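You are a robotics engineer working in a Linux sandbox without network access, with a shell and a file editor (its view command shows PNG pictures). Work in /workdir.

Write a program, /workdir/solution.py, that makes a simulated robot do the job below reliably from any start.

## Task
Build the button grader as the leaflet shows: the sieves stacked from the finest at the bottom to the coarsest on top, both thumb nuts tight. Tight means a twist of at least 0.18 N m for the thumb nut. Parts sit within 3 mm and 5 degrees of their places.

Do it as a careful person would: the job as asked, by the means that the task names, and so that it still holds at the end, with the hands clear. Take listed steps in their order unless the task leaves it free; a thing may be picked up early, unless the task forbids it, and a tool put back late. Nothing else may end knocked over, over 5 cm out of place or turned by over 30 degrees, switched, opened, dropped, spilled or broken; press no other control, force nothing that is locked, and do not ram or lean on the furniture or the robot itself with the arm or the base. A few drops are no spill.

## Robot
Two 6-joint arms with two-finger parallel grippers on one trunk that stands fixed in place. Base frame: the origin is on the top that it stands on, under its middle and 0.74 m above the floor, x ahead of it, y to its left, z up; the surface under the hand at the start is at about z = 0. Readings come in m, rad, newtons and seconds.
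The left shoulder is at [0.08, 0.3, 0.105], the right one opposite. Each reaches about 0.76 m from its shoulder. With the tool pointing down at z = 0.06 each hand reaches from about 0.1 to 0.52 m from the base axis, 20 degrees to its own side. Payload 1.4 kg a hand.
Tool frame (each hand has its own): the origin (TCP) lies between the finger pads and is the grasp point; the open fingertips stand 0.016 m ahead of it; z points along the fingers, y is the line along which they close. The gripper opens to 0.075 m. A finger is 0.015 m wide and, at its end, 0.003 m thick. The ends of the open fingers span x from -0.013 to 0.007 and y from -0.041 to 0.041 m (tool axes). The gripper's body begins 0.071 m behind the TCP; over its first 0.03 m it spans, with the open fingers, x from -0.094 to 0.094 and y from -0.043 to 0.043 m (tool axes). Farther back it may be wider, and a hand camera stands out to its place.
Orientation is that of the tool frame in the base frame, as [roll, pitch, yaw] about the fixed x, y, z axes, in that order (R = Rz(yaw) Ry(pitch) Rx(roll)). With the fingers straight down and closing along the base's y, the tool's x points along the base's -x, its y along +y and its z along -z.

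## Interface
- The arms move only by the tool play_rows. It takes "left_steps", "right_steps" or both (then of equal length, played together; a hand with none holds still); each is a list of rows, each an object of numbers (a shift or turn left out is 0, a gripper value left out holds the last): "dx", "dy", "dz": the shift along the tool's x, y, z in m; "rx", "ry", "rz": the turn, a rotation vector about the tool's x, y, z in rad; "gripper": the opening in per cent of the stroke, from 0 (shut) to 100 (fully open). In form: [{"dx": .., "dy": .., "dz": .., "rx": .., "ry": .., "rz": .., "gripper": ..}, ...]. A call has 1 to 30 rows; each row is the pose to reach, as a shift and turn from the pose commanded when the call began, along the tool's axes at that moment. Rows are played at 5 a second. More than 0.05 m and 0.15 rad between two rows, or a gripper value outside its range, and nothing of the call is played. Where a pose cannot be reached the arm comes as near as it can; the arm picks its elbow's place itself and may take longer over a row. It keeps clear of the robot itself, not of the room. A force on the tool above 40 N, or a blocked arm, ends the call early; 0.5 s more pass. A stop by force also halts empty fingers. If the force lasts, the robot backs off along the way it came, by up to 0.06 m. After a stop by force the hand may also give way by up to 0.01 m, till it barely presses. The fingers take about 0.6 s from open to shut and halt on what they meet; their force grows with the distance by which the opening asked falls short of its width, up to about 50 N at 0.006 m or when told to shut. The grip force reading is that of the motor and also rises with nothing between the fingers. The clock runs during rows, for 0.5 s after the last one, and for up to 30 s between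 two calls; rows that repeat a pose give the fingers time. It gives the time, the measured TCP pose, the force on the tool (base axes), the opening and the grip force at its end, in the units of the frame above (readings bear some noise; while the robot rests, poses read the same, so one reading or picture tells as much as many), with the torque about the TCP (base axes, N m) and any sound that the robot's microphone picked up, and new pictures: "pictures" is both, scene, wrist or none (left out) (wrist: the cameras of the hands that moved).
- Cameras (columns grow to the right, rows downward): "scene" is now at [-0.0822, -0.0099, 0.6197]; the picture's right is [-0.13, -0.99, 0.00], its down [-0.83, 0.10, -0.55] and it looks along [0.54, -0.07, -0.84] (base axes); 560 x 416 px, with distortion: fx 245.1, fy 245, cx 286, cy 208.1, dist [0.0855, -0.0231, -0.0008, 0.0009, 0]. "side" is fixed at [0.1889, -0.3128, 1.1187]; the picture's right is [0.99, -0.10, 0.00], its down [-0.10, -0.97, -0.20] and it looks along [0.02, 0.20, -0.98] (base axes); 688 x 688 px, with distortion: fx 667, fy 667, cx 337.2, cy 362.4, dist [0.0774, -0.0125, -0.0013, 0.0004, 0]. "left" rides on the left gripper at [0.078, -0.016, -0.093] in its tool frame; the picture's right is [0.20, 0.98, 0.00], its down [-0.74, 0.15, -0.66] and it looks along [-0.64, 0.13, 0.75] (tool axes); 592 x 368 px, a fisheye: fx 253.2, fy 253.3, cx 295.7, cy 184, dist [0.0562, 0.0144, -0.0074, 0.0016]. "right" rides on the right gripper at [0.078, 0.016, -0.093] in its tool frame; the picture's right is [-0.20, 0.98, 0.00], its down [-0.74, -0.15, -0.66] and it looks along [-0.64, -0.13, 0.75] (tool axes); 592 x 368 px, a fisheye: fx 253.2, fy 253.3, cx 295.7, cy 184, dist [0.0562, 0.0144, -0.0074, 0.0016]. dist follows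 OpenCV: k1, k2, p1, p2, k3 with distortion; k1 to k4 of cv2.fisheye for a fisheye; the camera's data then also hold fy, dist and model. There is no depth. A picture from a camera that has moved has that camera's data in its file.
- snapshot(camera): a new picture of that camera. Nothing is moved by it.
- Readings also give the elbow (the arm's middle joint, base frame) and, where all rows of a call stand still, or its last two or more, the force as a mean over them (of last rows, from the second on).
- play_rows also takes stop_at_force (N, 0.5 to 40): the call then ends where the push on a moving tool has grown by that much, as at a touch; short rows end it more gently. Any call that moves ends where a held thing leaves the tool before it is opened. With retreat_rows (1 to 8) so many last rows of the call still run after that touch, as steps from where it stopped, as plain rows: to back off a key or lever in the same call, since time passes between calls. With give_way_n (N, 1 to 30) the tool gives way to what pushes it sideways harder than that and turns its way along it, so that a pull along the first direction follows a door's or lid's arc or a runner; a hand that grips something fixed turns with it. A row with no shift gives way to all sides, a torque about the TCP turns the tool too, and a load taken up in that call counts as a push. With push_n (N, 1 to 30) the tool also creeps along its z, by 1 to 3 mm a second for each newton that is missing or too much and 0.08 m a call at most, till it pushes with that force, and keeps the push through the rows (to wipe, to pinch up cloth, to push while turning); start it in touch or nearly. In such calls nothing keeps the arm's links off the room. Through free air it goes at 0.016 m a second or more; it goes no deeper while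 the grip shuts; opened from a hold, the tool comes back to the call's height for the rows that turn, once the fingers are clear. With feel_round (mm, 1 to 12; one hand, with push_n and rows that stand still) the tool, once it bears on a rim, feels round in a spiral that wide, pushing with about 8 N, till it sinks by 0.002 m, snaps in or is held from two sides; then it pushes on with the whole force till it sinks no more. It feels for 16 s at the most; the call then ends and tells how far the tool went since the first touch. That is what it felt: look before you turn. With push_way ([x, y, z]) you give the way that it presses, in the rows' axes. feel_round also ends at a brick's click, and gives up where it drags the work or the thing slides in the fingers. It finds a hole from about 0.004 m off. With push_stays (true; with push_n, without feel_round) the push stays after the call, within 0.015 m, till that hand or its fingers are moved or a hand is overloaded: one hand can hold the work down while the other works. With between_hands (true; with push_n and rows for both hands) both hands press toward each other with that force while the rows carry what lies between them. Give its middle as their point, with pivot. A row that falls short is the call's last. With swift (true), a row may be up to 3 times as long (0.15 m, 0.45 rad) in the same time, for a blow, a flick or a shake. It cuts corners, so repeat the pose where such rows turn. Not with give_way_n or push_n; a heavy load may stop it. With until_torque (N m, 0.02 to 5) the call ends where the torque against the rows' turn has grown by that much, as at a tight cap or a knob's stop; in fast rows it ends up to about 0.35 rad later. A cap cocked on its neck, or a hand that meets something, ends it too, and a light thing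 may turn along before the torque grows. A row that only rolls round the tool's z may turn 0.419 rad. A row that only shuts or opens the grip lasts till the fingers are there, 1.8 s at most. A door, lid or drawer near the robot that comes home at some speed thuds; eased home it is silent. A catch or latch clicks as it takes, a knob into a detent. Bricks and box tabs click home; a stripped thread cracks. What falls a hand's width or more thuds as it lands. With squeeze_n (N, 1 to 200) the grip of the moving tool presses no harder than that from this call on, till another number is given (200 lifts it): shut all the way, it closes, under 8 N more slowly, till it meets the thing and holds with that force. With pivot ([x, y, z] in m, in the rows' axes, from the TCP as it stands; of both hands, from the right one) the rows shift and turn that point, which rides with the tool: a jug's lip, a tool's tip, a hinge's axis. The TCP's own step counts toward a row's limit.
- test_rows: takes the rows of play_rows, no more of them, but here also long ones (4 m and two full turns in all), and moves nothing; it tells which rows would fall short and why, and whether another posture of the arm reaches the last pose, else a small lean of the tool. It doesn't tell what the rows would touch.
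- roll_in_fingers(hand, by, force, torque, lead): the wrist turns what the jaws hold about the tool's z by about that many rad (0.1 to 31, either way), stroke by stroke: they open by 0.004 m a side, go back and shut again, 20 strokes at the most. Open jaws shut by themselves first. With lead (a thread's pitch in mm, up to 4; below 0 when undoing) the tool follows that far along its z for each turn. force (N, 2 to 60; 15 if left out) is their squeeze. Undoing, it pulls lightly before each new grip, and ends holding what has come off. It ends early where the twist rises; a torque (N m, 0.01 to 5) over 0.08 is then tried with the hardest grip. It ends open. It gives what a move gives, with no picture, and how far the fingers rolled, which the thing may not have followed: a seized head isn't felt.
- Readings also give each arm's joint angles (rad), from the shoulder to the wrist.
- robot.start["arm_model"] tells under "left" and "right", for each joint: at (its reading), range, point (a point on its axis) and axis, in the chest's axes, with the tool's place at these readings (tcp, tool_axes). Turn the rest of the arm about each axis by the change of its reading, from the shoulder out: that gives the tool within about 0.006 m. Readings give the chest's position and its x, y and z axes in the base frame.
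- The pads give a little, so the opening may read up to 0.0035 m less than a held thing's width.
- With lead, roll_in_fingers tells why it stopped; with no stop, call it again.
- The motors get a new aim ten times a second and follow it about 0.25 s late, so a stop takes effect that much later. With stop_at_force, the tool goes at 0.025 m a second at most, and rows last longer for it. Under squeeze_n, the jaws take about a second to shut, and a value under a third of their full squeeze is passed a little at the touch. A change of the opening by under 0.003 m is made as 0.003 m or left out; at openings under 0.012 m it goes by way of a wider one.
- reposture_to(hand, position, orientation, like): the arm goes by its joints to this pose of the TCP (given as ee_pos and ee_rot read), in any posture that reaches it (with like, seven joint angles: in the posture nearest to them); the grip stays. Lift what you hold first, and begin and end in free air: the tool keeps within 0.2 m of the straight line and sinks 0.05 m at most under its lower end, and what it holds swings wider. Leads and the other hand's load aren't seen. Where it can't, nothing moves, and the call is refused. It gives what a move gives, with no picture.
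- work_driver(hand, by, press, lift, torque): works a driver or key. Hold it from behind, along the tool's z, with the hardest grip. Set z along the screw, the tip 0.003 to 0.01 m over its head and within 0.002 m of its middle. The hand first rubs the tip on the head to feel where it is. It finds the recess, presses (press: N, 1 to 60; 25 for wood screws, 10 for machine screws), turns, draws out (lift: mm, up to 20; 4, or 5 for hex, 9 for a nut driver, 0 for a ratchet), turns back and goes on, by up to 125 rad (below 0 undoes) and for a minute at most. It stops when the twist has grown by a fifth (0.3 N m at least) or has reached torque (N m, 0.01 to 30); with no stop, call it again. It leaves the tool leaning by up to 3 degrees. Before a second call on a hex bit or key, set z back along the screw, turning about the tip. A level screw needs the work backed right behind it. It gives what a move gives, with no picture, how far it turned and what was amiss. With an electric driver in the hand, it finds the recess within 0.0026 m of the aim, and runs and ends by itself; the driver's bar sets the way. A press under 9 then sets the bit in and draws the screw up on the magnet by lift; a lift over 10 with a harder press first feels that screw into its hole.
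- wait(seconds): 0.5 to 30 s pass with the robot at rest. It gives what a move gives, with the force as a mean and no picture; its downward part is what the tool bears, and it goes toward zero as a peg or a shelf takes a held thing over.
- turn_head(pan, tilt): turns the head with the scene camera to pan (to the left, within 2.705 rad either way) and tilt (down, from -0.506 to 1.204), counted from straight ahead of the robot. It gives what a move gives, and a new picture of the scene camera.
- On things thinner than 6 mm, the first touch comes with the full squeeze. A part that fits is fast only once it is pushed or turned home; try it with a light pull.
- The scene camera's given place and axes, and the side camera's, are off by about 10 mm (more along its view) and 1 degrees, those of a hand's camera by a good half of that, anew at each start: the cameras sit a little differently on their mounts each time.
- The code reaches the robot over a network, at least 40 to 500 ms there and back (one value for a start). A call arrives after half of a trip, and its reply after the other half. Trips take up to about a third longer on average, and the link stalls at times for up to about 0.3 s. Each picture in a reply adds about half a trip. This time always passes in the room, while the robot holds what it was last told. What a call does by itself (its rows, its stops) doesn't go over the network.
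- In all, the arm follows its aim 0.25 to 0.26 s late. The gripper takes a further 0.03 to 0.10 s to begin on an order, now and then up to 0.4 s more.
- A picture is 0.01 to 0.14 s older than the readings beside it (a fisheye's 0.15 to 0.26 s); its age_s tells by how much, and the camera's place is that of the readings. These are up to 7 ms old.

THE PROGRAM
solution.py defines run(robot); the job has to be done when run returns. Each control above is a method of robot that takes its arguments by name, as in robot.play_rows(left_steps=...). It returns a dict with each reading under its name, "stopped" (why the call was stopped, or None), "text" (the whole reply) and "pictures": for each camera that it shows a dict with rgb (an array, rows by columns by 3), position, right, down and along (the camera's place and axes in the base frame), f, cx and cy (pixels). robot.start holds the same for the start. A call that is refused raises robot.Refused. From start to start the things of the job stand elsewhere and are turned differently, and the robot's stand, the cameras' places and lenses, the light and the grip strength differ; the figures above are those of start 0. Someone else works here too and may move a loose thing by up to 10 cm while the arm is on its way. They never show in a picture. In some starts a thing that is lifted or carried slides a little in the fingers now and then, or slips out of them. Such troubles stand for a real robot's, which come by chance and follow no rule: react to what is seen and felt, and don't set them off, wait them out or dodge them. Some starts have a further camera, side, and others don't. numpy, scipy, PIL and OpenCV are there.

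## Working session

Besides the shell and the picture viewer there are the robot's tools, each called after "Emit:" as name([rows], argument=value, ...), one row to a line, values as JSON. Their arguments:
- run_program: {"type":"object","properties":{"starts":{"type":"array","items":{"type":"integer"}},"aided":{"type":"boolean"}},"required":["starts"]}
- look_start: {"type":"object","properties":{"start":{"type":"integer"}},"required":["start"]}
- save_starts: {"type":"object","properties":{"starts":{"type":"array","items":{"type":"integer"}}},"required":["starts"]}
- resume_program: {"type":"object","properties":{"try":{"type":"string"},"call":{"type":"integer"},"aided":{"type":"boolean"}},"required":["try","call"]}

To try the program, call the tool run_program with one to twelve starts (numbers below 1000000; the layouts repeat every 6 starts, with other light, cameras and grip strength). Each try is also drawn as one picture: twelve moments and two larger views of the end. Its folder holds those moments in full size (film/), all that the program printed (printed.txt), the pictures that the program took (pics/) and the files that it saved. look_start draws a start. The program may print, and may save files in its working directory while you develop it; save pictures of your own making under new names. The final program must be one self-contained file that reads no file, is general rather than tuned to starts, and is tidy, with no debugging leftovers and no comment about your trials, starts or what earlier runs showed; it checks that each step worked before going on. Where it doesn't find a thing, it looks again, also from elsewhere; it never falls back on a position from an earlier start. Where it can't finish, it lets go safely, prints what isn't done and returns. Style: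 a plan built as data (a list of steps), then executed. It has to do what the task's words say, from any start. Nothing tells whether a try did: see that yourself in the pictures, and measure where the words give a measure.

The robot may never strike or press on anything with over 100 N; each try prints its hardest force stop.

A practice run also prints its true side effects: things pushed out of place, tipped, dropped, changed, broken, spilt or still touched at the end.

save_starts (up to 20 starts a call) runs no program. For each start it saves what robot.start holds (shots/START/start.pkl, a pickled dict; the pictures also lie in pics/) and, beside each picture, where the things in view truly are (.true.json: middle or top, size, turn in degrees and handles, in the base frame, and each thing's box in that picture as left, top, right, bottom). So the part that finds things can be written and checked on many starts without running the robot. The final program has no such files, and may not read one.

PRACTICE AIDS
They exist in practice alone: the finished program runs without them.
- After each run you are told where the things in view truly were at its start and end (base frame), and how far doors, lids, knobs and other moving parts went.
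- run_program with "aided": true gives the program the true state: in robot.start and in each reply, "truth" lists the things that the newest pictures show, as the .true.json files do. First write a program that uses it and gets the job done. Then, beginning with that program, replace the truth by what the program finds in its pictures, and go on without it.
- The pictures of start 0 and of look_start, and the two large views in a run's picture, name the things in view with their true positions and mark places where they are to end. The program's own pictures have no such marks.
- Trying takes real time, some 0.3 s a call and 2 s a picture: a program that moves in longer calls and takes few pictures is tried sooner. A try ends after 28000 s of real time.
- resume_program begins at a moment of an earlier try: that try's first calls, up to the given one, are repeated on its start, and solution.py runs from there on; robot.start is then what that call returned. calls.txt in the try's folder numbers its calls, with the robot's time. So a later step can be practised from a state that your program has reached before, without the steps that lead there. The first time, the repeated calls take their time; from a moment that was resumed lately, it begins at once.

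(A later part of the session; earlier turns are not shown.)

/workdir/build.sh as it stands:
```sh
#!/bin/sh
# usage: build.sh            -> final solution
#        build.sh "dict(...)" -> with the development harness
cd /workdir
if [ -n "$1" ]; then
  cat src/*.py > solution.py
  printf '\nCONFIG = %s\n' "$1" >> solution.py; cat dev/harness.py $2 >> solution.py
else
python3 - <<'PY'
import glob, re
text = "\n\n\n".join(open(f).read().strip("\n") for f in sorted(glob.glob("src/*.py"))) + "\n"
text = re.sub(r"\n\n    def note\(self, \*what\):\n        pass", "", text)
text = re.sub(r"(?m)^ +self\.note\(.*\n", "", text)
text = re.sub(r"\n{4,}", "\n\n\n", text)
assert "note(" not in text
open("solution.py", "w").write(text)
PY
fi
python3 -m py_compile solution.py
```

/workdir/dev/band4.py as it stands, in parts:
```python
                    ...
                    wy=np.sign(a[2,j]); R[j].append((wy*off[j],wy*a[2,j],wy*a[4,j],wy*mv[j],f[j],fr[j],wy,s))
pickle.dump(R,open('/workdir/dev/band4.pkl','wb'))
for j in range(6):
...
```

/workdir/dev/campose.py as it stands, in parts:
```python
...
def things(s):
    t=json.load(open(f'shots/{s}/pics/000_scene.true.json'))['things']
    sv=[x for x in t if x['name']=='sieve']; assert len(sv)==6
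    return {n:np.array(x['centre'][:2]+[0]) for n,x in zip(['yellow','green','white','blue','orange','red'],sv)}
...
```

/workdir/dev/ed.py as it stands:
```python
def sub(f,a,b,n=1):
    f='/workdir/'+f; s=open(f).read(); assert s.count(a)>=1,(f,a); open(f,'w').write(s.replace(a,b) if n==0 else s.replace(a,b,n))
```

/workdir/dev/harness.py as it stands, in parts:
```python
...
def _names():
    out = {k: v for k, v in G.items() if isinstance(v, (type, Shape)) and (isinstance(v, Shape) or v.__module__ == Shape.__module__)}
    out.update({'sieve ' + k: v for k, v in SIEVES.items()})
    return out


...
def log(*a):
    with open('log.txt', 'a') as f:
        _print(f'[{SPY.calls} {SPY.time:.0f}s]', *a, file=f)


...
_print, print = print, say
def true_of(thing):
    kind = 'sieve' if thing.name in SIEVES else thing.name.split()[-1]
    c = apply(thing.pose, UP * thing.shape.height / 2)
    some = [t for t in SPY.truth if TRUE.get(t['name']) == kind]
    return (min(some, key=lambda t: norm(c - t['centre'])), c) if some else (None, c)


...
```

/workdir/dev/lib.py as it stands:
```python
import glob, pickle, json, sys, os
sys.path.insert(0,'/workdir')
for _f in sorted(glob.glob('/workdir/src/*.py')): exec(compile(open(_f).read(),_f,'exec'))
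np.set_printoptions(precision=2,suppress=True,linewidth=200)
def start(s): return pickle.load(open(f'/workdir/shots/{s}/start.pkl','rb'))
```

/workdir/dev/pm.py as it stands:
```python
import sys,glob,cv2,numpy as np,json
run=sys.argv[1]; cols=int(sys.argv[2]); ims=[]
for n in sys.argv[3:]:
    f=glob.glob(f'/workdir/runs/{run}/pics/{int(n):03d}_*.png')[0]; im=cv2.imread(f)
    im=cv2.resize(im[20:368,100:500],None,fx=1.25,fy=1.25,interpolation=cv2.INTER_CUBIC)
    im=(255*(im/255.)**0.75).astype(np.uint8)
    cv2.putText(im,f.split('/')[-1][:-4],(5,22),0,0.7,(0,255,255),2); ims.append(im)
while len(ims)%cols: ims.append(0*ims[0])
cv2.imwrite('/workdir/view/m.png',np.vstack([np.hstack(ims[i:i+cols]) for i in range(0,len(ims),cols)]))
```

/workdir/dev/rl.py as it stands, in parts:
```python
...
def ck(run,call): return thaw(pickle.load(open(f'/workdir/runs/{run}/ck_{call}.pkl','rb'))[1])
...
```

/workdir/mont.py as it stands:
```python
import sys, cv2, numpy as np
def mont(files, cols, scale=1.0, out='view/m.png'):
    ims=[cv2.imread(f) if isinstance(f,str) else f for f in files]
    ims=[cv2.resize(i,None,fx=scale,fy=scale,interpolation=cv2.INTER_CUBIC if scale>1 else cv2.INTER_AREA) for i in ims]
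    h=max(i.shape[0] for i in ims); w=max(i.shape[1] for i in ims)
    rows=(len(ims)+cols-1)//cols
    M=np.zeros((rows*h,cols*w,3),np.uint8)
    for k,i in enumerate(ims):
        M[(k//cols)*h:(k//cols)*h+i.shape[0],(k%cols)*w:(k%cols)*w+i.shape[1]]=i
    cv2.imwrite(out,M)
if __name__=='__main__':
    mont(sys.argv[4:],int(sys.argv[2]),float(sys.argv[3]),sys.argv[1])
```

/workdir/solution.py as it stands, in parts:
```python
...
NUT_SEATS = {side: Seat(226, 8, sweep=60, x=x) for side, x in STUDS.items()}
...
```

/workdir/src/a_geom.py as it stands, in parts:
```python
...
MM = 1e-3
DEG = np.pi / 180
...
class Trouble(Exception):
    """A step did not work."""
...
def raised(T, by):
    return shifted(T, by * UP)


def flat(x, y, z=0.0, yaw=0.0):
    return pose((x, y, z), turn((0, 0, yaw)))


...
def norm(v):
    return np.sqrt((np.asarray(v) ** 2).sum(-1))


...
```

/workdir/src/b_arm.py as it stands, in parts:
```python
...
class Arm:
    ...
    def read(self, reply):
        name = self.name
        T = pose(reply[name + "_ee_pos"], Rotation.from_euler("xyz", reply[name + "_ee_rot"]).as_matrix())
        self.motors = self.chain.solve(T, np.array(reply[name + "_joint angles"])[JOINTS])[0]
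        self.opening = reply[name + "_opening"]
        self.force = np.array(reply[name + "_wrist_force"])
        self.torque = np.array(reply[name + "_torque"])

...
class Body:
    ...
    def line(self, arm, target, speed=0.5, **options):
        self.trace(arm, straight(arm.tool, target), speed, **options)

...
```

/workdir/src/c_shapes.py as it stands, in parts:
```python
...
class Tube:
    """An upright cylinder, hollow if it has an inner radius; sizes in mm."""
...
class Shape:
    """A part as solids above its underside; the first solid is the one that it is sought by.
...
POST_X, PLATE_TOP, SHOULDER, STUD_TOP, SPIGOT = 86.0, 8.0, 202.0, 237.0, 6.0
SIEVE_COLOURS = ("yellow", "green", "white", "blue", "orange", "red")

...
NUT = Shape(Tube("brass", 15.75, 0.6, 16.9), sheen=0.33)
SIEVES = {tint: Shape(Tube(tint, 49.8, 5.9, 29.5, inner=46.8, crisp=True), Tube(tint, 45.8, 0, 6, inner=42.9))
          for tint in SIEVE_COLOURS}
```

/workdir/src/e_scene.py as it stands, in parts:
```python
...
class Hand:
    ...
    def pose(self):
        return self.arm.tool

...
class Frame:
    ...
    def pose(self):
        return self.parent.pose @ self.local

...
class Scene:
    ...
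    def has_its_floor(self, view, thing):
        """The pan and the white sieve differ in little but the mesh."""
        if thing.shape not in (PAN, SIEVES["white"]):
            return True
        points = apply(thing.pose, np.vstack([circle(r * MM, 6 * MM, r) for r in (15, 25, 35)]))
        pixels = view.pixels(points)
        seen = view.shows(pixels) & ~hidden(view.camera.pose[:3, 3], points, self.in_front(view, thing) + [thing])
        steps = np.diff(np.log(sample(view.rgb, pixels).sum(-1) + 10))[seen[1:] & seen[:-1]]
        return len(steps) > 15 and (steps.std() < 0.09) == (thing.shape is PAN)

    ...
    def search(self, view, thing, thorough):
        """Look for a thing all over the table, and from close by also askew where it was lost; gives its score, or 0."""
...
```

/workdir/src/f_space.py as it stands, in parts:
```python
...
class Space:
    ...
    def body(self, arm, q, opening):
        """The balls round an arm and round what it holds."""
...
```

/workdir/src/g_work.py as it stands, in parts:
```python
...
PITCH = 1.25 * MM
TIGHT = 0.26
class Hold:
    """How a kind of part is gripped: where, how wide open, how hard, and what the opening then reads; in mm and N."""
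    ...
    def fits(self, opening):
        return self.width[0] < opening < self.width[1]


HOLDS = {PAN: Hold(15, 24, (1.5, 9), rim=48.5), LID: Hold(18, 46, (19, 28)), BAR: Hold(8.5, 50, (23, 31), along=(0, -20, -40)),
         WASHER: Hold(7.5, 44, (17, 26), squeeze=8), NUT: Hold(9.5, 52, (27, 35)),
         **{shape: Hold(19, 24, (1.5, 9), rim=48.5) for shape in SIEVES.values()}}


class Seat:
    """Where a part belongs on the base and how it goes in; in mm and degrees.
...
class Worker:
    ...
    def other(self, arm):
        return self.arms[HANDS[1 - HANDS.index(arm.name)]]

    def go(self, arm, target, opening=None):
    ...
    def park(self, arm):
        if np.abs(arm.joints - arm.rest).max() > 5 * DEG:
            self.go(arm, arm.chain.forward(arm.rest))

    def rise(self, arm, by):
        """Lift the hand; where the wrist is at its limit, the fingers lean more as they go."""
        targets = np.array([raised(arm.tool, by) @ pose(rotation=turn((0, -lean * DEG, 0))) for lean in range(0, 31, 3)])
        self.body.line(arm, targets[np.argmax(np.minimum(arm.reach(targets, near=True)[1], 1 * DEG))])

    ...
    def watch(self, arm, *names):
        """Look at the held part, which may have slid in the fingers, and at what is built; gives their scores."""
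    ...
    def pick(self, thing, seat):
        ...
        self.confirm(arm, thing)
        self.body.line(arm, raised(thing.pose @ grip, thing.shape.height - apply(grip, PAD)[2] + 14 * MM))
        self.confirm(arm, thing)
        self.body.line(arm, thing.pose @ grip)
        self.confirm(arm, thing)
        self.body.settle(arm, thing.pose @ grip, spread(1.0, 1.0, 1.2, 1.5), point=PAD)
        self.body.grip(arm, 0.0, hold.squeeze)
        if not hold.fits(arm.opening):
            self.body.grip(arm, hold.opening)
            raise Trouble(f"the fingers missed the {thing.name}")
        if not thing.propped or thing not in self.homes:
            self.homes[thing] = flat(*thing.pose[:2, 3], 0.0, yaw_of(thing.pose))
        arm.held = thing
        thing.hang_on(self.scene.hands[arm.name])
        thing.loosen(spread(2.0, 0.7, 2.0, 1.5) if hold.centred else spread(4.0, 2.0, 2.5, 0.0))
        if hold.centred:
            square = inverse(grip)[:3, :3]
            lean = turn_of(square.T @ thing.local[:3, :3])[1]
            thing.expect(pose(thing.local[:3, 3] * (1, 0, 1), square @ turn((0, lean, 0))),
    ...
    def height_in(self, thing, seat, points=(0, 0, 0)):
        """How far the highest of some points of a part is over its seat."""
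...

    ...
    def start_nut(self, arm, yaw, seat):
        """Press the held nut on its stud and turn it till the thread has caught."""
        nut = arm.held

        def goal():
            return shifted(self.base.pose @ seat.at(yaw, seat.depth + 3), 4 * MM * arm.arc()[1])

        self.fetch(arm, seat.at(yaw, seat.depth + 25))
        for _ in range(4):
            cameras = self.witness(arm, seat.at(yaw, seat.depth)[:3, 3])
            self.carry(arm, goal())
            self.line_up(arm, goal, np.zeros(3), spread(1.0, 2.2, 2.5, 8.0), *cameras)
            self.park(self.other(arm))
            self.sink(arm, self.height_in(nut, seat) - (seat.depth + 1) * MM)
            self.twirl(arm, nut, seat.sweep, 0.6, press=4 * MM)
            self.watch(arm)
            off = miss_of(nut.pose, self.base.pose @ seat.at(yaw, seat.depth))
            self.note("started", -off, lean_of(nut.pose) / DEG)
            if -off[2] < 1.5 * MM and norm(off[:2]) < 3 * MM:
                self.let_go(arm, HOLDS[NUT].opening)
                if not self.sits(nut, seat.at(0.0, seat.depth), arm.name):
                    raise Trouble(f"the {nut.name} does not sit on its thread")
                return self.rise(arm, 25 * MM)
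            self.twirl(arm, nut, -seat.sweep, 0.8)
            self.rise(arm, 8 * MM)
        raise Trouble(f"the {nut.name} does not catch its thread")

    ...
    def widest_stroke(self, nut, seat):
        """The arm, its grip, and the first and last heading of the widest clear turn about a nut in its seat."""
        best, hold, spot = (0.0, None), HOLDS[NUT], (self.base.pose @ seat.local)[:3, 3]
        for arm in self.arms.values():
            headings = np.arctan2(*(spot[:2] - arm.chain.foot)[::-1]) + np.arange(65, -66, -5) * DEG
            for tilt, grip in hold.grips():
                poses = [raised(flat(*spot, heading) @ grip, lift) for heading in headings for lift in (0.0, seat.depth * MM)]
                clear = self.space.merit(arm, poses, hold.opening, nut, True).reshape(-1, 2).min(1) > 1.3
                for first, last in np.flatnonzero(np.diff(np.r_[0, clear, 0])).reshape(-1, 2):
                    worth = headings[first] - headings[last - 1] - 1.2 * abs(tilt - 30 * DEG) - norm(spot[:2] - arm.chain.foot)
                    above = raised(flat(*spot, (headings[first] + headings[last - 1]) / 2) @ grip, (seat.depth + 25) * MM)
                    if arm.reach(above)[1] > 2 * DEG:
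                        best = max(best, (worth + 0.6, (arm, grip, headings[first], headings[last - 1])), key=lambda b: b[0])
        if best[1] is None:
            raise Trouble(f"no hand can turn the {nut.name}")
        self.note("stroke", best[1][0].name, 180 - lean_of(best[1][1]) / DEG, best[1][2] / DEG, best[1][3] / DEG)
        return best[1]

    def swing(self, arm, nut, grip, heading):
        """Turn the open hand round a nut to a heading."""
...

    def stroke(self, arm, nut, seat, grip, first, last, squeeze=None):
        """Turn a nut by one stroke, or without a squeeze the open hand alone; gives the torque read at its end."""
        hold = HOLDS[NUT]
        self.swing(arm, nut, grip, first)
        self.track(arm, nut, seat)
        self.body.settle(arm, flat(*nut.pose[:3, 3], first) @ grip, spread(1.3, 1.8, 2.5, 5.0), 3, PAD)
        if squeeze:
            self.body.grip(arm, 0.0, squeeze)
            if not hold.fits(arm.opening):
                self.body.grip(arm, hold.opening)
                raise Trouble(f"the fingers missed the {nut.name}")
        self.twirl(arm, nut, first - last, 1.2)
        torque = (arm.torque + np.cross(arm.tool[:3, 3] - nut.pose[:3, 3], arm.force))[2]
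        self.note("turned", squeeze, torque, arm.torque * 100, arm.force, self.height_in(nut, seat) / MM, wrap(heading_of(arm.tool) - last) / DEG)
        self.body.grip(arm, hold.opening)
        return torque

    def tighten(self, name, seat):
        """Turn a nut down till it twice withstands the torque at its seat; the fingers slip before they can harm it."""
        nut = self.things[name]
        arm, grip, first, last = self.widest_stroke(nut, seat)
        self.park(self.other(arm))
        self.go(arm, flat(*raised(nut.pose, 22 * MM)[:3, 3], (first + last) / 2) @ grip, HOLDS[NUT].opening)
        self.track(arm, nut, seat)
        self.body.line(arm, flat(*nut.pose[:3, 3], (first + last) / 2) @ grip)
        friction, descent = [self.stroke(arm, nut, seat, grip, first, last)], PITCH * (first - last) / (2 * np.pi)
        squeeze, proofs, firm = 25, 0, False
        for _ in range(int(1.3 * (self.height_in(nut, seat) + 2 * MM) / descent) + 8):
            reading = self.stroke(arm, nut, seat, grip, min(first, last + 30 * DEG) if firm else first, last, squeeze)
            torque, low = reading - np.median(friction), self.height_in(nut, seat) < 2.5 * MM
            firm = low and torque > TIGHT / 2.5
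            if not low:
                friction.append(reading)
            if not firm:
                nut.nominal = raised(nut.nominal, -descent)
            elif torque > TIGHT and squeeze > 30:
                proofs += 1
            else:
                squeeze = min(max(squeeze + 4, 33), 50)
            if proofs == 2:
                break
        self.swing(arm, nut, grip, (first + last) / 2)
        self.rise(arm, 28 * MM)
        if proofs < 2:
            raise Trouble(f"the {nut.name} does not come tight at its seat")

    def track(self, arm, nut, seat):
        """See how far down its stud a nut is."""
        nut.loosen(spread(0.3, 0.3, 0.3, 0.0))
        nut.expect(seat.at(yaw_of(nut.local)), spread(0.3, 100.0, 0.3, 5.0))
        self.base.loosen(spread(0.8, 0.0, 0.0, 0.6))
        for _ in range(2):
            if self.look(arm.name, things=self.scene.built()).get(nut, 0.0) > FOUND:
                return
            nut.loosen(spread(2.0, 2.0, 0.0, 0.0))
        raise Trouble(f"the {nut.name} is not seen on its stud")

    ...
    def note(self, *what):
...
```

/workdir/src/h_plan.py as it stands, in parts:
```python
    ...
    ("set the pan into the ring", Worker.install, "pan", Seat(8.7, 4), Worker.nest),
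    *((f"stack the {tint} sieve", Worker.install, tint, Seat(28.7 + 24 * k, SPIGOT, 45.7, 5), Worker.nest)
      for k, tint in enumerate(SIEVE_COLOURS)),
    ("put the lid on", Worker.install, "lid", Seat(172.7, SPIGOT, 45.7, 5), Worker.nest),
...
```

```bash
cd /workdir && awk '$1>=600' runs/032_start36/calls.txt | awk '{printf "%s:%s ", $1,substr($4,1,1)}' | cut -c1-2600; ls runs/032_start36/pics | grep png | awk -F_ '$1>=680 && $1<1000' | sort -n | tr '\n' ' '
```

```text
600:s 601:p 602:p 603:p 604:p 605:w 606:s 607:p 608:p 609:p 610:p 611:p 612:w 613:s 614:p 615:p 616:p 617:p 618:w 619:s 620:p 621:p 622:p 623:p 624:w 625:s 626:p 627:p 628:p 629:p 630:w 631:s 632:p 633:p 634:p 635:p 636:p 637:w 638:s 639:p 640:p 641:p 642:p 643:w 644:s 645:p 646:p 647:p 648:p 649:w 650:s 651:p 652:p 653:p 654:p 655:w 656:s 657:p 658:p 659:p 660:p 661:p 662:w 663:s 664:p 665:p 666:p 667:p 668:w 669:s 670:p 671:p 672:p 673:p 674:w 675:s 676:p 677:p 678:p 679:p 680:w 681:s 682:p 683:p 684:p 685:p 686:w 687:s 688:p 689:p 690:p 691:p 692:p 693:w 694:s 695:p 696:p 697:p 698:p 699:w 700:s 701:p 702:p 703:p 704:p 705:w 706:s 707:p 708:p 709:p 710:p 711:p 712:w 713:s 714:p 715:p 716:p 717:p 718:w 719:s 720:p 721:p 722:p 723:p 724:p 725:w 726:s 727:p 728:p 729:p 730:p 731:p 732:w 733:s 734:p 735:p 736:p 737:p 738:p 739:w 740:s 741:p 742:p 743:p 744:p 745:p 746:p 747:p 748:w 749:s 750:p 751:p 752:w 753:s 754:p 755:p 756:p 757:p 758:p 759:p 760:w 761:s 762:p 763:p 764:p 765:p 766:p 767:p 768:w 769:s 770:p 771:p 772:p 773:p 774:p 775:p 776:w 777:s 778:p 779:p 780:p 781:p 782:p 783:p 784:w 785:s 786:p 787:p 788:p 789:p 790:p 791:w 792:s 793:p 794:p 795:p 796:p 797:p 798:w 799:s 800:p 801:p 802:p 803:p 804:p 805:p 806:p 807:w 808:s 809:p 810:p 811:w 812:s 813:p 814:p 815:p 816:p 817:p 818:p 819:w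 820:s 821:p 822:p 823:p 824:p 825:p 826:p 827:w 828:s 829:p 830:p 831:p 832:p 833:p 834:w 835:s 836:p 837:p 838:p 839:p 840:p 841:w 842:s 843:p 844:p 845:p 846:p 847:p 848:w 849:s 850:p 851:p 852:p 853:p 854:p 855:p 856:w 857:s 858:p 859:p 860:p 861:p 862:p 863:p 864:w 865:s 866:p 867:p 868:p 869:p 870:p 871:p 872:p 873:w 874:s 875:p 876:p 877:w 878:s 879:p 880:p 881:p 882:p 883:p 884:p 885:w 886:s 887:p 888:p 889:p 890:p 891:p 892:p 893:w 894:s 895:p 896:p 897:p 898:p 899:p 900:w 901:s 902:p 903:p 904:p 905:p 906:p 907:p 908:p 909:w 910:s 911:p 912:p 913:p 914:p 915:p 916:p 917:p 918:p 919:p 920:p 921:w 922:s 923:p 924:p 925:w 926:s 927:p 928:p 929:p 930:p 931:w 932:s 933:p 934:p 935:p 936:p 937:p 938:w 939:s 940:p 941:p 942:p 943:p 944:p 945:w 946:s 947:p 948:p 949:p 950:p 951:w 952:s 953:p 954:p 955:p 956:p 957:w 958:s 959:p 960:p 961:p 962:p 963:w 964:s 965:p 966:p 967:p 968:p 969:w 970:s 971:p 972:p 973:p 974:p 975:w 976:s 977:p 978:p 979:p 980:p 981:w 982:s 983:p 984:p 985:p 986:p 987:w 988:s 989:p 990:p 991:p 992:p 993:w 994:s 995:p 996:p 997:p 998:p 999:w 1000:s 1001:p 1002:p 1003:p 1004:p 1005:w 1006:s 1007:p 1008:p 1009:p 1010:p 1011:w 1012:s 1013:p 1014:p 1015:p 1016:p 1017:w 1018:s 1019:p 1020:p 1021:p 1022:p 1023:w 1024:s 1025:p 1026:p 1027:p 1028
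682_left.png 689_left.png 696_left.png 702_left.png 708_left.png 715_left.png 722_left.png 728_left.png 734_left.png 741_left.png 747_left.png 754_left.png 760_left.png 767_left.png 774_left.png 780_left.png 787_left.png 795_left.png 802_left.png 811_left.png 815_left.png 823_left.png 832_left.png 840_left.png 848_left.png 855_left.png 863_left.png 872_left.png 876_left.png 884_left.png 892_left.png 900_left.png 907_left.png 914_left.png 922_left.png 930_left.png 940_left.png 944_left.png 952_left.png 960_left.png 967_left.png 976_left.png 989_right.png 993_right.png 999_right.png 
```

```bash
cd /workdir && python3 dev/pm.py 032_start36 4 682 780 795 802 815 863 930 976; cat runs/032_start36/printed.txt | cut -c1-200; sed -n 733,756p runs/032_start36/calls.txt | tr '\n' ';'
```

```text
Trying to stack the blue sieve: the blue is no longer where it was.
Trying to tighten the left nut: the fingers missed the left nut.
Trying to tighten the left nut: the fingers missed the left nut.
Trying to tighten the left nut: the fingers missed the left nut.
The grader is built.
733 1347.5 s snapshot;734 1349.6 s play_rows;735 1352.3 s play_rows;736 1358.4 s play_rows;737 1359.0 s play_rows;738 1363.7 s play_rows;739 1364.8 s wait;740 1364.9 s snapshot;741 1367.2 s play_rows;742 1368.9 s play_rows;743 1370.5 s play_rows;744 1372.4 s play_rows;745 1374.4 s play_rows;746 1376.5 s play_rows;747 1380.0 s play_rows;748 1381.1 s wait;749 1381.2 s snapshot;750 1383.5 s play_rows;751 1386.2 s play_rows;752 1387.3 s wait;753 1387.4 s snapshot;754 1389.6 s play_rows;755 1391.0 s play_rows;756 1392.5 s play_rows;
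```

View /workdir/view/m.png

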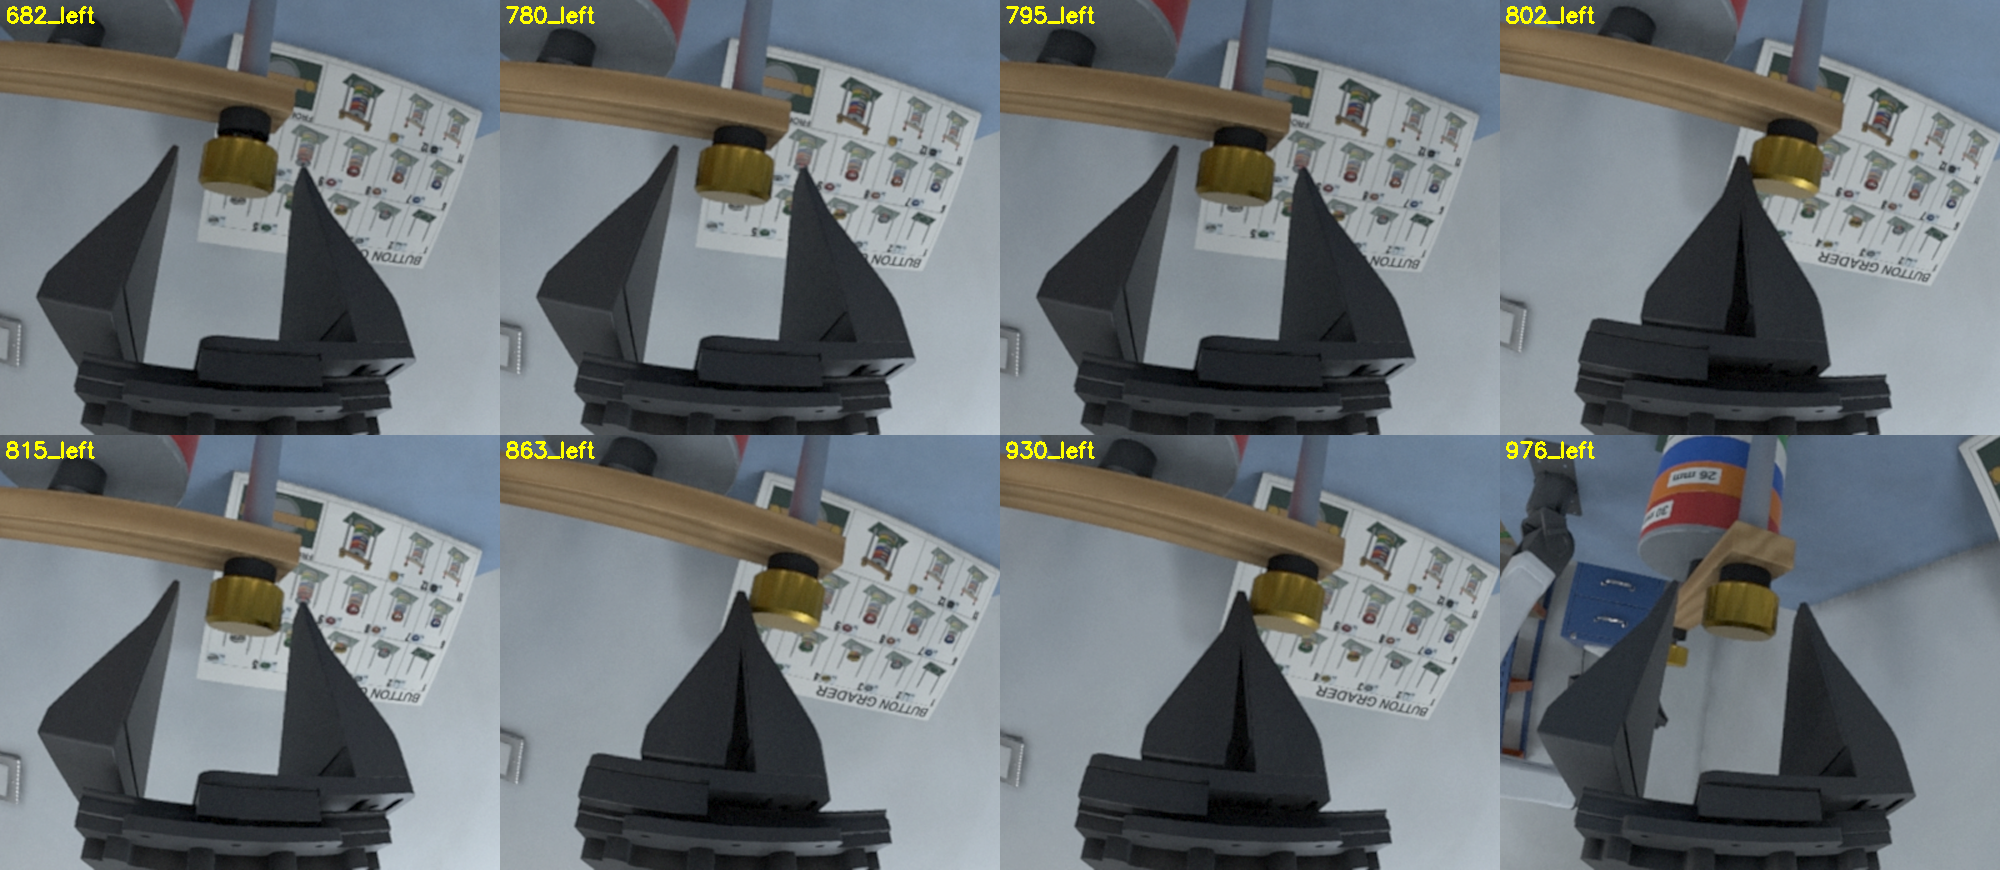

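```bash
cd /workdir && for s in 24 25 26 27 28 29 30 31 32 33 34 35; do python3 - $s <<'EOF'
import re,sys
L=open(f'/workdir/runs/030_start{sys.argv[1]}/log.txt').read().split('\n')
cur=None;out=[]
for l in L:
    if 'STEP 16' in l or 'STEP 17' in l: cur=dict(r=[],info=''); out.append(cur)
    if cur is None: continue
    m=re.search(r'stroke (.*)',l)
    if m: cur['info']+=m.group(1)
    m=re.search(r'turned (\S+) (\S+) \[.*\] (\S+) (\S+)$',l)
    if m: cur['r'].append(m.groups())
    if 'STOPPED' in l or 'Trying' in l: cur['info']+=' !'+l[:80]
for c in out:
    print(sys.argv[1],c['info'],len(c['r']),'free',c['r'][0][1],c['r'][5][1],'|',' '.join(f'{a}:{b}@{float(h):.1f}' for a,b,h,d in c['r'][-7:]))
EOF
done
```

```text
24 left 40.0 2.92 -107.08 23 free 0.2 0.19 | 25:0.15@2.2 25:0.15@1.8 25:0.14@1.5 25:0.21@1.1 25:0.52@0.7 33:0.51@0.2 33:0.61@0.2
24 right 40.0 86.33 -13.67 25 free 0.16 0.22 | 25:0.2@1.8 25:0.2@1.4 25:0.15@1.1 25:0.18@0.6 25:0.41@0.3 33:0.5@0.2 33:0.48@0.2
25 right 35.0 108.24 8.24 25 free 0.19 0.18 | 25:0.25@1.4 25:0.26@1.0 25:0.24@0.9 25:0.21@0.6 25:0.39@0.4 33:0.59@0.7 33:0.52@0.8
25 right 35.0 84.56 -5.44 27 free 0.17 0.22 | 25:0.17@1.8 25:0.2@1.5 25:0.2@1.1 25:0.22@0.9 25:0.39@0.5 33:0.66@0.5 33:0.55@0.4
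26 left 40.0 3.62 -106.38 23 free 0.2 0.18 | 25:0.19@1.9 25:0.15@1.6 25:0.18@1.2 25:0.21@0.9 25:0.47@0.5 33:0.53@0.2 33:0.62@0.2
26 right 35.0 85.76 -14.24 30 free 0.11 0.19 | 33:0.3@0.0 37:0.38@-0.1 41:0.42@-0.1 45:0.43@-0.1 45:0.39@-0.0 49:0.27@-0.0 49:0.65@-0.2
27 right 40.0 113.8 3.8 26 free 0.17 0.17 | 25:0.15@1.4 25:0.31@1.1 25:0.31@0.6 25:0.39@0.7 33:0.55@-0.0 33:0.45@-0.2 37:0.55@-0.2
27 right 40.0 83.47 -6.53 27 free 0.16 0.17 | 25:0.16@1.6 25:0.19@1.3 25:0.21@0.9 25:0.17@0.6 25:0.37@0.3 33:0.51@-0.2 33:0.52@-0.3
28 left 35.0 23.61 -76.39 26 free 0.19 0.17 | 25:0.18@1.8 25:0.19@1.4 25:0.16@1.1 25:0.32@0.8 33:0.43@0.7 37:0.51@0.6 37:0.48@0.7
28 right 45.0 101.73 -8.27 27 free 0.16 0.2 | 25:0.43@0.3 33:0.47@-0.1 37:0.37@0.0 41:0.44@-0.0 45:0.39@0.0 49:0.51@0.1 49:0.56@0.0
29 left 45.0 3.41 -106.59 23 free 0.21 0.21 | 25:0.16@1.8 25:0.21@1.4 25:0.18@0.8 25:0.15@0.4 25:0.39@0.1 33:0.56@-0.3 33:0.49@-0.2
29 right 40.0 81.87 -18.13 25 free 0.16 0.2 | 25:0.19@1.9 25:0.2@1.6 25:0.2@1.3 25:0.18@0.9 25:0.37@0.5 33:0.48@0.2 33:0.48@0.2
30 left 40.0 3.08 -106.92 23 free 0.17 0.23 | 25:0.18@1.7 25:0.2@1.3 25:0.2@0.8 25:0.17@0.4 25:0.4@0.1 33:0.61@-0.0 33:0.59@-0.1
30 right 40.0 86.25 -13.75 25 free 0.15 0.19 | 25:0.17@1.8 25:0.2@1.3 25:0.18@1.0 25:0.2@0.7 25:0.38@0.4 33:0.52@0.1 33:0.53@-0.0
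31 right 35.0 108.09 8.09 26 free 0.21 0.25 | 25:0.2@1.2 25:0.25@0.8 25:0.2@0.5 25:0.47@0.3 33:0.49@0.1 37:0.59@0.1 37:0.73@0.0
31 right 35.0 84.3 -5.7 27 free 0.17 0.21 | 25:0.19@1.4 25:0.2@1.1 25:0.14@0.8 25:0.17@0.4 25:0.41@0.2 33:0.57@0.1 33:0.46@0.0
32 left 40.0 3.5 -106.5 23 free 0.2 0.2 | 25:0.16@2.0 25:0.16@1.7 25:0.21@1.3 25:0.19@1.0 25:0.39@0.6 33:0.47@0.4 33:0.5@0.4
32 right 35.0 85.8 -14.2 25 free 0.13 0.18 | 25:0.17@1.4 25:0.21@1.1 25:0.14@0.6 25:0.21@0.5 25:0.27@0.0 33:0.44@0.3 33:0.46@0.4
33 right 35.0 108.89 8.89 25 free 0.23 0.17 | 25:0.2@1.5 25:0.18@1.2 25:0.21@0.8 25:0.19@0.5 25:0.45@0.1 33:0.56@0.4 33:0.5@0.5
33 right 40.0 83.45 -6.55 27 free 0.12 0.19 | 25:0.18@1.6 25:0.2@1.2 25:0.18@0.9 25:0.17@0.5 25:0.35@0.2 33:0.51@0.2 33:0.6@0.1
34 left 35.0 23.48 -76.52 25 free 0.17 0.19 | 25:0.2@1.3 25:0.19@0.9 25:0.21@0.6 25:0.19@0.2 25:0.38@-0.2 33:0.59@0.2 33:0.63@0.4
34 right 45.0 101.68 -8.32 23 free 0.23 0.22 | 25:0.19@1.2 25:0.22@0.9 25:0.24@0.5 25:0.21@-0.1 25:0.36@-0.2 33:0.49@-0.2 33:0.54@-0.1
35 left 45.0 3.5 -106.5 23 free 0.19 0.2 | 25:0.2@1.9 25:0.2@1.5 25:0.19@1.0 25:0.2@0.6 25:0.38@0.2 33:0.58@0.3 33:0.61@0.3
35 right 40.0 82.08 -17.92 25 free 0.15 0.2 | 25:0.18@1.5 25:0.22@1.1 25:0.19@0.8 25:0.2@0.4 25:0.45@0.1 33:0.66@0.1 33:0.51@0.2
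```

```bash
cd /workdir && cp -r src dev/src_v1 && cat > /tmp/e3.py <<'EOF'
import sys; sys.path.insert(0,'/workdir/dev')
from ed import sub
f='src/g_work.py'
sub(f,'''         **{shape: Hold(19, 24, (1.5, 9), rim=48.5) for shape in SIEVES.values()}}
''','''         **{shape: Hold(19, 24, (1.5, 9), rim=48.5) for shape in SIEVES.values()}}
TURNING_HOLD = Hold(9.5, 52, (27, 35), along=(4.5,))
''')
sub(f,'"""Press the held nut on its stud and turn it till the thread has caught."""','"""Press the held nut on its stud and turn it, till a light pull shows that the thread has caught."""')
sub(f,'''press=4 * MM)
            self.watch(arm)
''','''press=4 * MM)
            self.rise(arm, 5 * MM)
            self.watch(arm)
''')
sub(f,"if -off[2] < 1.5 * MM and norm(off[:2]) < 3 * MM:","if -off[2] < 1.2 * MM and norm(off[:2]) < 3 * MM:")
sub(f,"best, hold, spot = (0.0, None), HOLDS[NUT], (self.base","best, hold, spot = (0.0, None), TURNING_HOLD, (self.base")
sub(f,'''        """Turn a nut by one stroke, or without a squeeze the open hand alone; gives the torque read at its end."""
        hold = HOLDS[NUT]
''','''        """Turn a nut by one stroke, or without a squeeze the open hand alone.

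        Gives the torque read at the end, or None if the fingers slid off the nut."""
        hold = TURNING_HOLD
''')
sub(f,'''        self.body.grip(arm, hold.opening)
        return torque
''','''        slid = self.body.stopped or squeeze and not hold.fits(arm.opening)
        self.body.grip(arm, hold.opening)
        if slid or self.body.stopped:
            self.note("slid")
            self.body.grip(arm, hold.opening)
            return None
        return torque
''')
a=open('/workdir/'+f).read()
old=a[a.index('    def tighten('):a.index('    def track(')]
new='''    def tighten(self, name, seat):
        """Turn a nut down till it twice withstands the torque at its seat.

        There the fingers slip before they can harm it; short strokes keep them from creeping off it."""
        nut = self.things[name]
        arm, grip, first, last = self.widest_stroke(nut, seat)
        self.park(self.other(arm))
        self.go(arm, flat(*raised(nut.pose, 22 * MM)[:3, 3], (first + last) / 2) @ grip, TURNING_HOLD.opening)
        self.track(arm, nut, seat)
        self.body.line(arm, flat(*nut.pose[:3, 3], (first + last) / 2) @ grip)
        friction, squeeze, proofs, firm = [self.stroke(arm, nut, seat, grip, first, last)], 25, 0, False
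        if None in friction:
            raise Trouble(f"the {arm.name} hand cannot turn freely round the {nut.name}")
        for _ in range(int(1.3 * (self.height_in(nut, seat) + 2 * MM) / PITCH * 2 * np.pi / (first - last)) + 16):
            span = min(first - last, (30 if firm else 60 if self.height_in(nut, seat) < 1.3 * MM else 180) * DEG)
            reading = self.stroke(arm, nut, seat, grip, last + span, last, squeeze)
            if reading is None:
                firm = True
                continue
            torque, low = reading - np.median(friction), self.height_in(nut, seat) < 2.5 * MM
            firm = low and torque > TIGHT / 2.5
            if not low:
                friction.append(reading)
            if not firm:
                nut.nominal = raised(nut.nominal, -PITCH * span / (2 * np.pi))
            elif torque > TIGHT and squeeze > 30:
                proofs += 1
            else:
                squeeze = min(max(squeeze + 4, 33), 50)
            if proofs == 2:
                break
        self.swing(arm, nut, grip, (first + last) / 2)
        self.rise(arm, 28 * MM)
        if proofs < 2:
            raise Trouble(f"the {nut.name} does not come tight at its seat")

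'''
sub(f,old,new)
sub('src/c_shapes.py','''SIEVES = {tint: Shape(Tube(tint, 49.8, 5.9, 29.5, inner=46.8, crisp=True), Tube(tint, 45.8, 0, 6, inner=42.9))
          for tint in SIEVE_COLOURS}''','''SIEVES = {f"{tint} sieve": Shape(Tube(tint, 49.8, 5.9, 29.5, inner=46.8, crisp=True), Tube(tint, 45.8, 0, 6, inner=42.9))
          for tint in FINE_TO_COARSE}''')
sub('src/c_shapes.py','SIEVE_COLOURS =','FINE_TO_COARSE =')
sub('src/e_scene.py','SIEVES["white"]','SIEVES["white sieve"]')
sub('src/h_plan.py','''    *((f"stack the {tint} sieve", Worker.install, tint, Seat(28.7 + 24 * k, SPIGOT, 45.7, 5), Worker.nest)
      for k, tint in enumerate(SIEVE_COLOURS)),''','''    *((f"stack the {sieve}", Worker.install, sieve, Seat(28.7 + 24 * k, SPIGOT, 45.7, 5), Worker.nest)
      for k, sieve in enumerate(SIEVES)),''')
sub('dev/harness.py',"{'sieve ' + k: v for","{'sieve ' + k.split()[0]: v for")
sub('dev/harness.py',"kind = 'sieve' if thing.name in SIEVES else","kind = 'sieve' if thing.name in FINE_TO_COARSE else")
EOF
python3 /tmp/e3.py && grep -n "SIEVE_COLOURS" src/*.py dev/harness.py; grep -h "STEP 14\|STEP 15\|STEP 16" runs/030_start{24,25,33}/log.txt | cut -c1-100; ./build.sh "dict(last=18,resume=('030_start24',658))"; ls runs/030_start24 | grep ck_ | tr '\n' ' '
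```

```text
[660 1188s] STEP 14 start the left nut t=1188 pics=205 cpu=149 real=2734
[704 1277s] STEP 15 start the right nut t=1277 pics=219 cpu=158 real=2963
[744 1359s] STEP 16 tighten the left nut t=1359 pics=231 cpu=167 real=3185
[539 808s] STEP 14 start the left nut t=808 pics=147 cpu=116 real=2067
[582 880s] STEP 15 start the right nut t=880 pics=161 cpu=125 real=2292
[626 958s] STEP 16 tighten the left nut t=958 pics=173 cpu=134 real=2500
[536 912s] STEP 14 start the left nut t=912 pics=150 cpu=125 real=2276
[574 986s] STEP 15 start the right nut t=986 pics=162 cpu=132 real=2481
[623 1078s] STEP 16 tighten the left nut t=1078 pics=178 cpu=145 real=2662
ck_0.pkl ck_100.pkl ck_1065.pkl ck_1066.pkl ck_140.pkl ck_16.pkl ck_173.pkl ck_223.pkl ck_266.pkl ck_310.pkl ck_343.pkl ck_38.pkl ck_563.pkl ck_611.pkl ck_660.pkl ck_68.pkl ck_704.pkl ck_744.pkl ck_8.pkl ck_901.pkl 
```

```bash
cd /workdir && cat > dev/ws.py <<'EOF'
from rl import *
import re,lib
lib.Worker.note=lambda self,*a: print('   ',*[round(float(x),1) if not isinstance(x,str) else x for x in a],end='')
for s in range(24,30):
    run=f'030_start{s}'; c=int(re.search(r'\[(\d+) \d+s\] STEP 16',open(f'/workdir/runs/{run}/log.txt').read()).group(1))
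    w=ck(run,c); print(s,end='')
    for side,seat in NUT_SEATS.items(): w.widest_stroke(w.things[side+' nut'],seat)
    print()
EOF
python3 dev/ws.py; ./build.sh "dict()"; tail -5 solution.py
```

```text
        say(f'END t={SPY.time:.0f} pics={SPY.pics} cpu={time.process_time():.0f} real={time.time() - SPY.t0:.0f}')
    except Exception:
        say(traceback.format_exc()[-900:])
    finally:
        pickle.dump(SPY.trail, open('trail.pkl', 'wb'))Traceback (most recent call last):
  File "/workdir/dev/ws.py", line 1, in <module>
    from rl import *
  File "/workdir/dev/rl.py", line 1, in <module>
    from vis import *
  File "/workdir/dev/vis.py", line 3, in <module>
    TRUE={'grader base':['base'],'catch pan':['pan'],'sieve':list(SIEVE_COLOURS),'grader lid':['lid'],'clamp bar':['bar'],'rubber washer':['washer 1','washer 2'],'thumb nut':['nut 1','nut 2']}
                                                                  ^^^^^^^^^^^^^
NameError: name 'SIEVE_COLOURS' is not defined
```

```bash
cd /workdir && sed -i "s/list(SIEVE_COLOURS)/list(SIEVES)+list(FINE_TO_COARSE)/" dev/vis.py && python3 dev/ws.py
```

```text
24    stroke left 40.0 2.9 -107.1    stroke right 40.0 86.6 -13.4
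25    stroke left 40.0 -0.8 -110.8    stroke right 40.0 89.5 -10.5
26    stroke left 40.0 3.6 -106.4    stroke right 35.0 85.1 -14.9
27    stroke right 40.0 113.8 3.8    stroke right 40.0 83.5 -6.5
28    stroke left 35.0 23.6 -76.4    stroke right 45.0 101.7 -8.3
29    stroke left 50.0 8.4 -111.6    stroke right 40.0 81.8 -18.2
```

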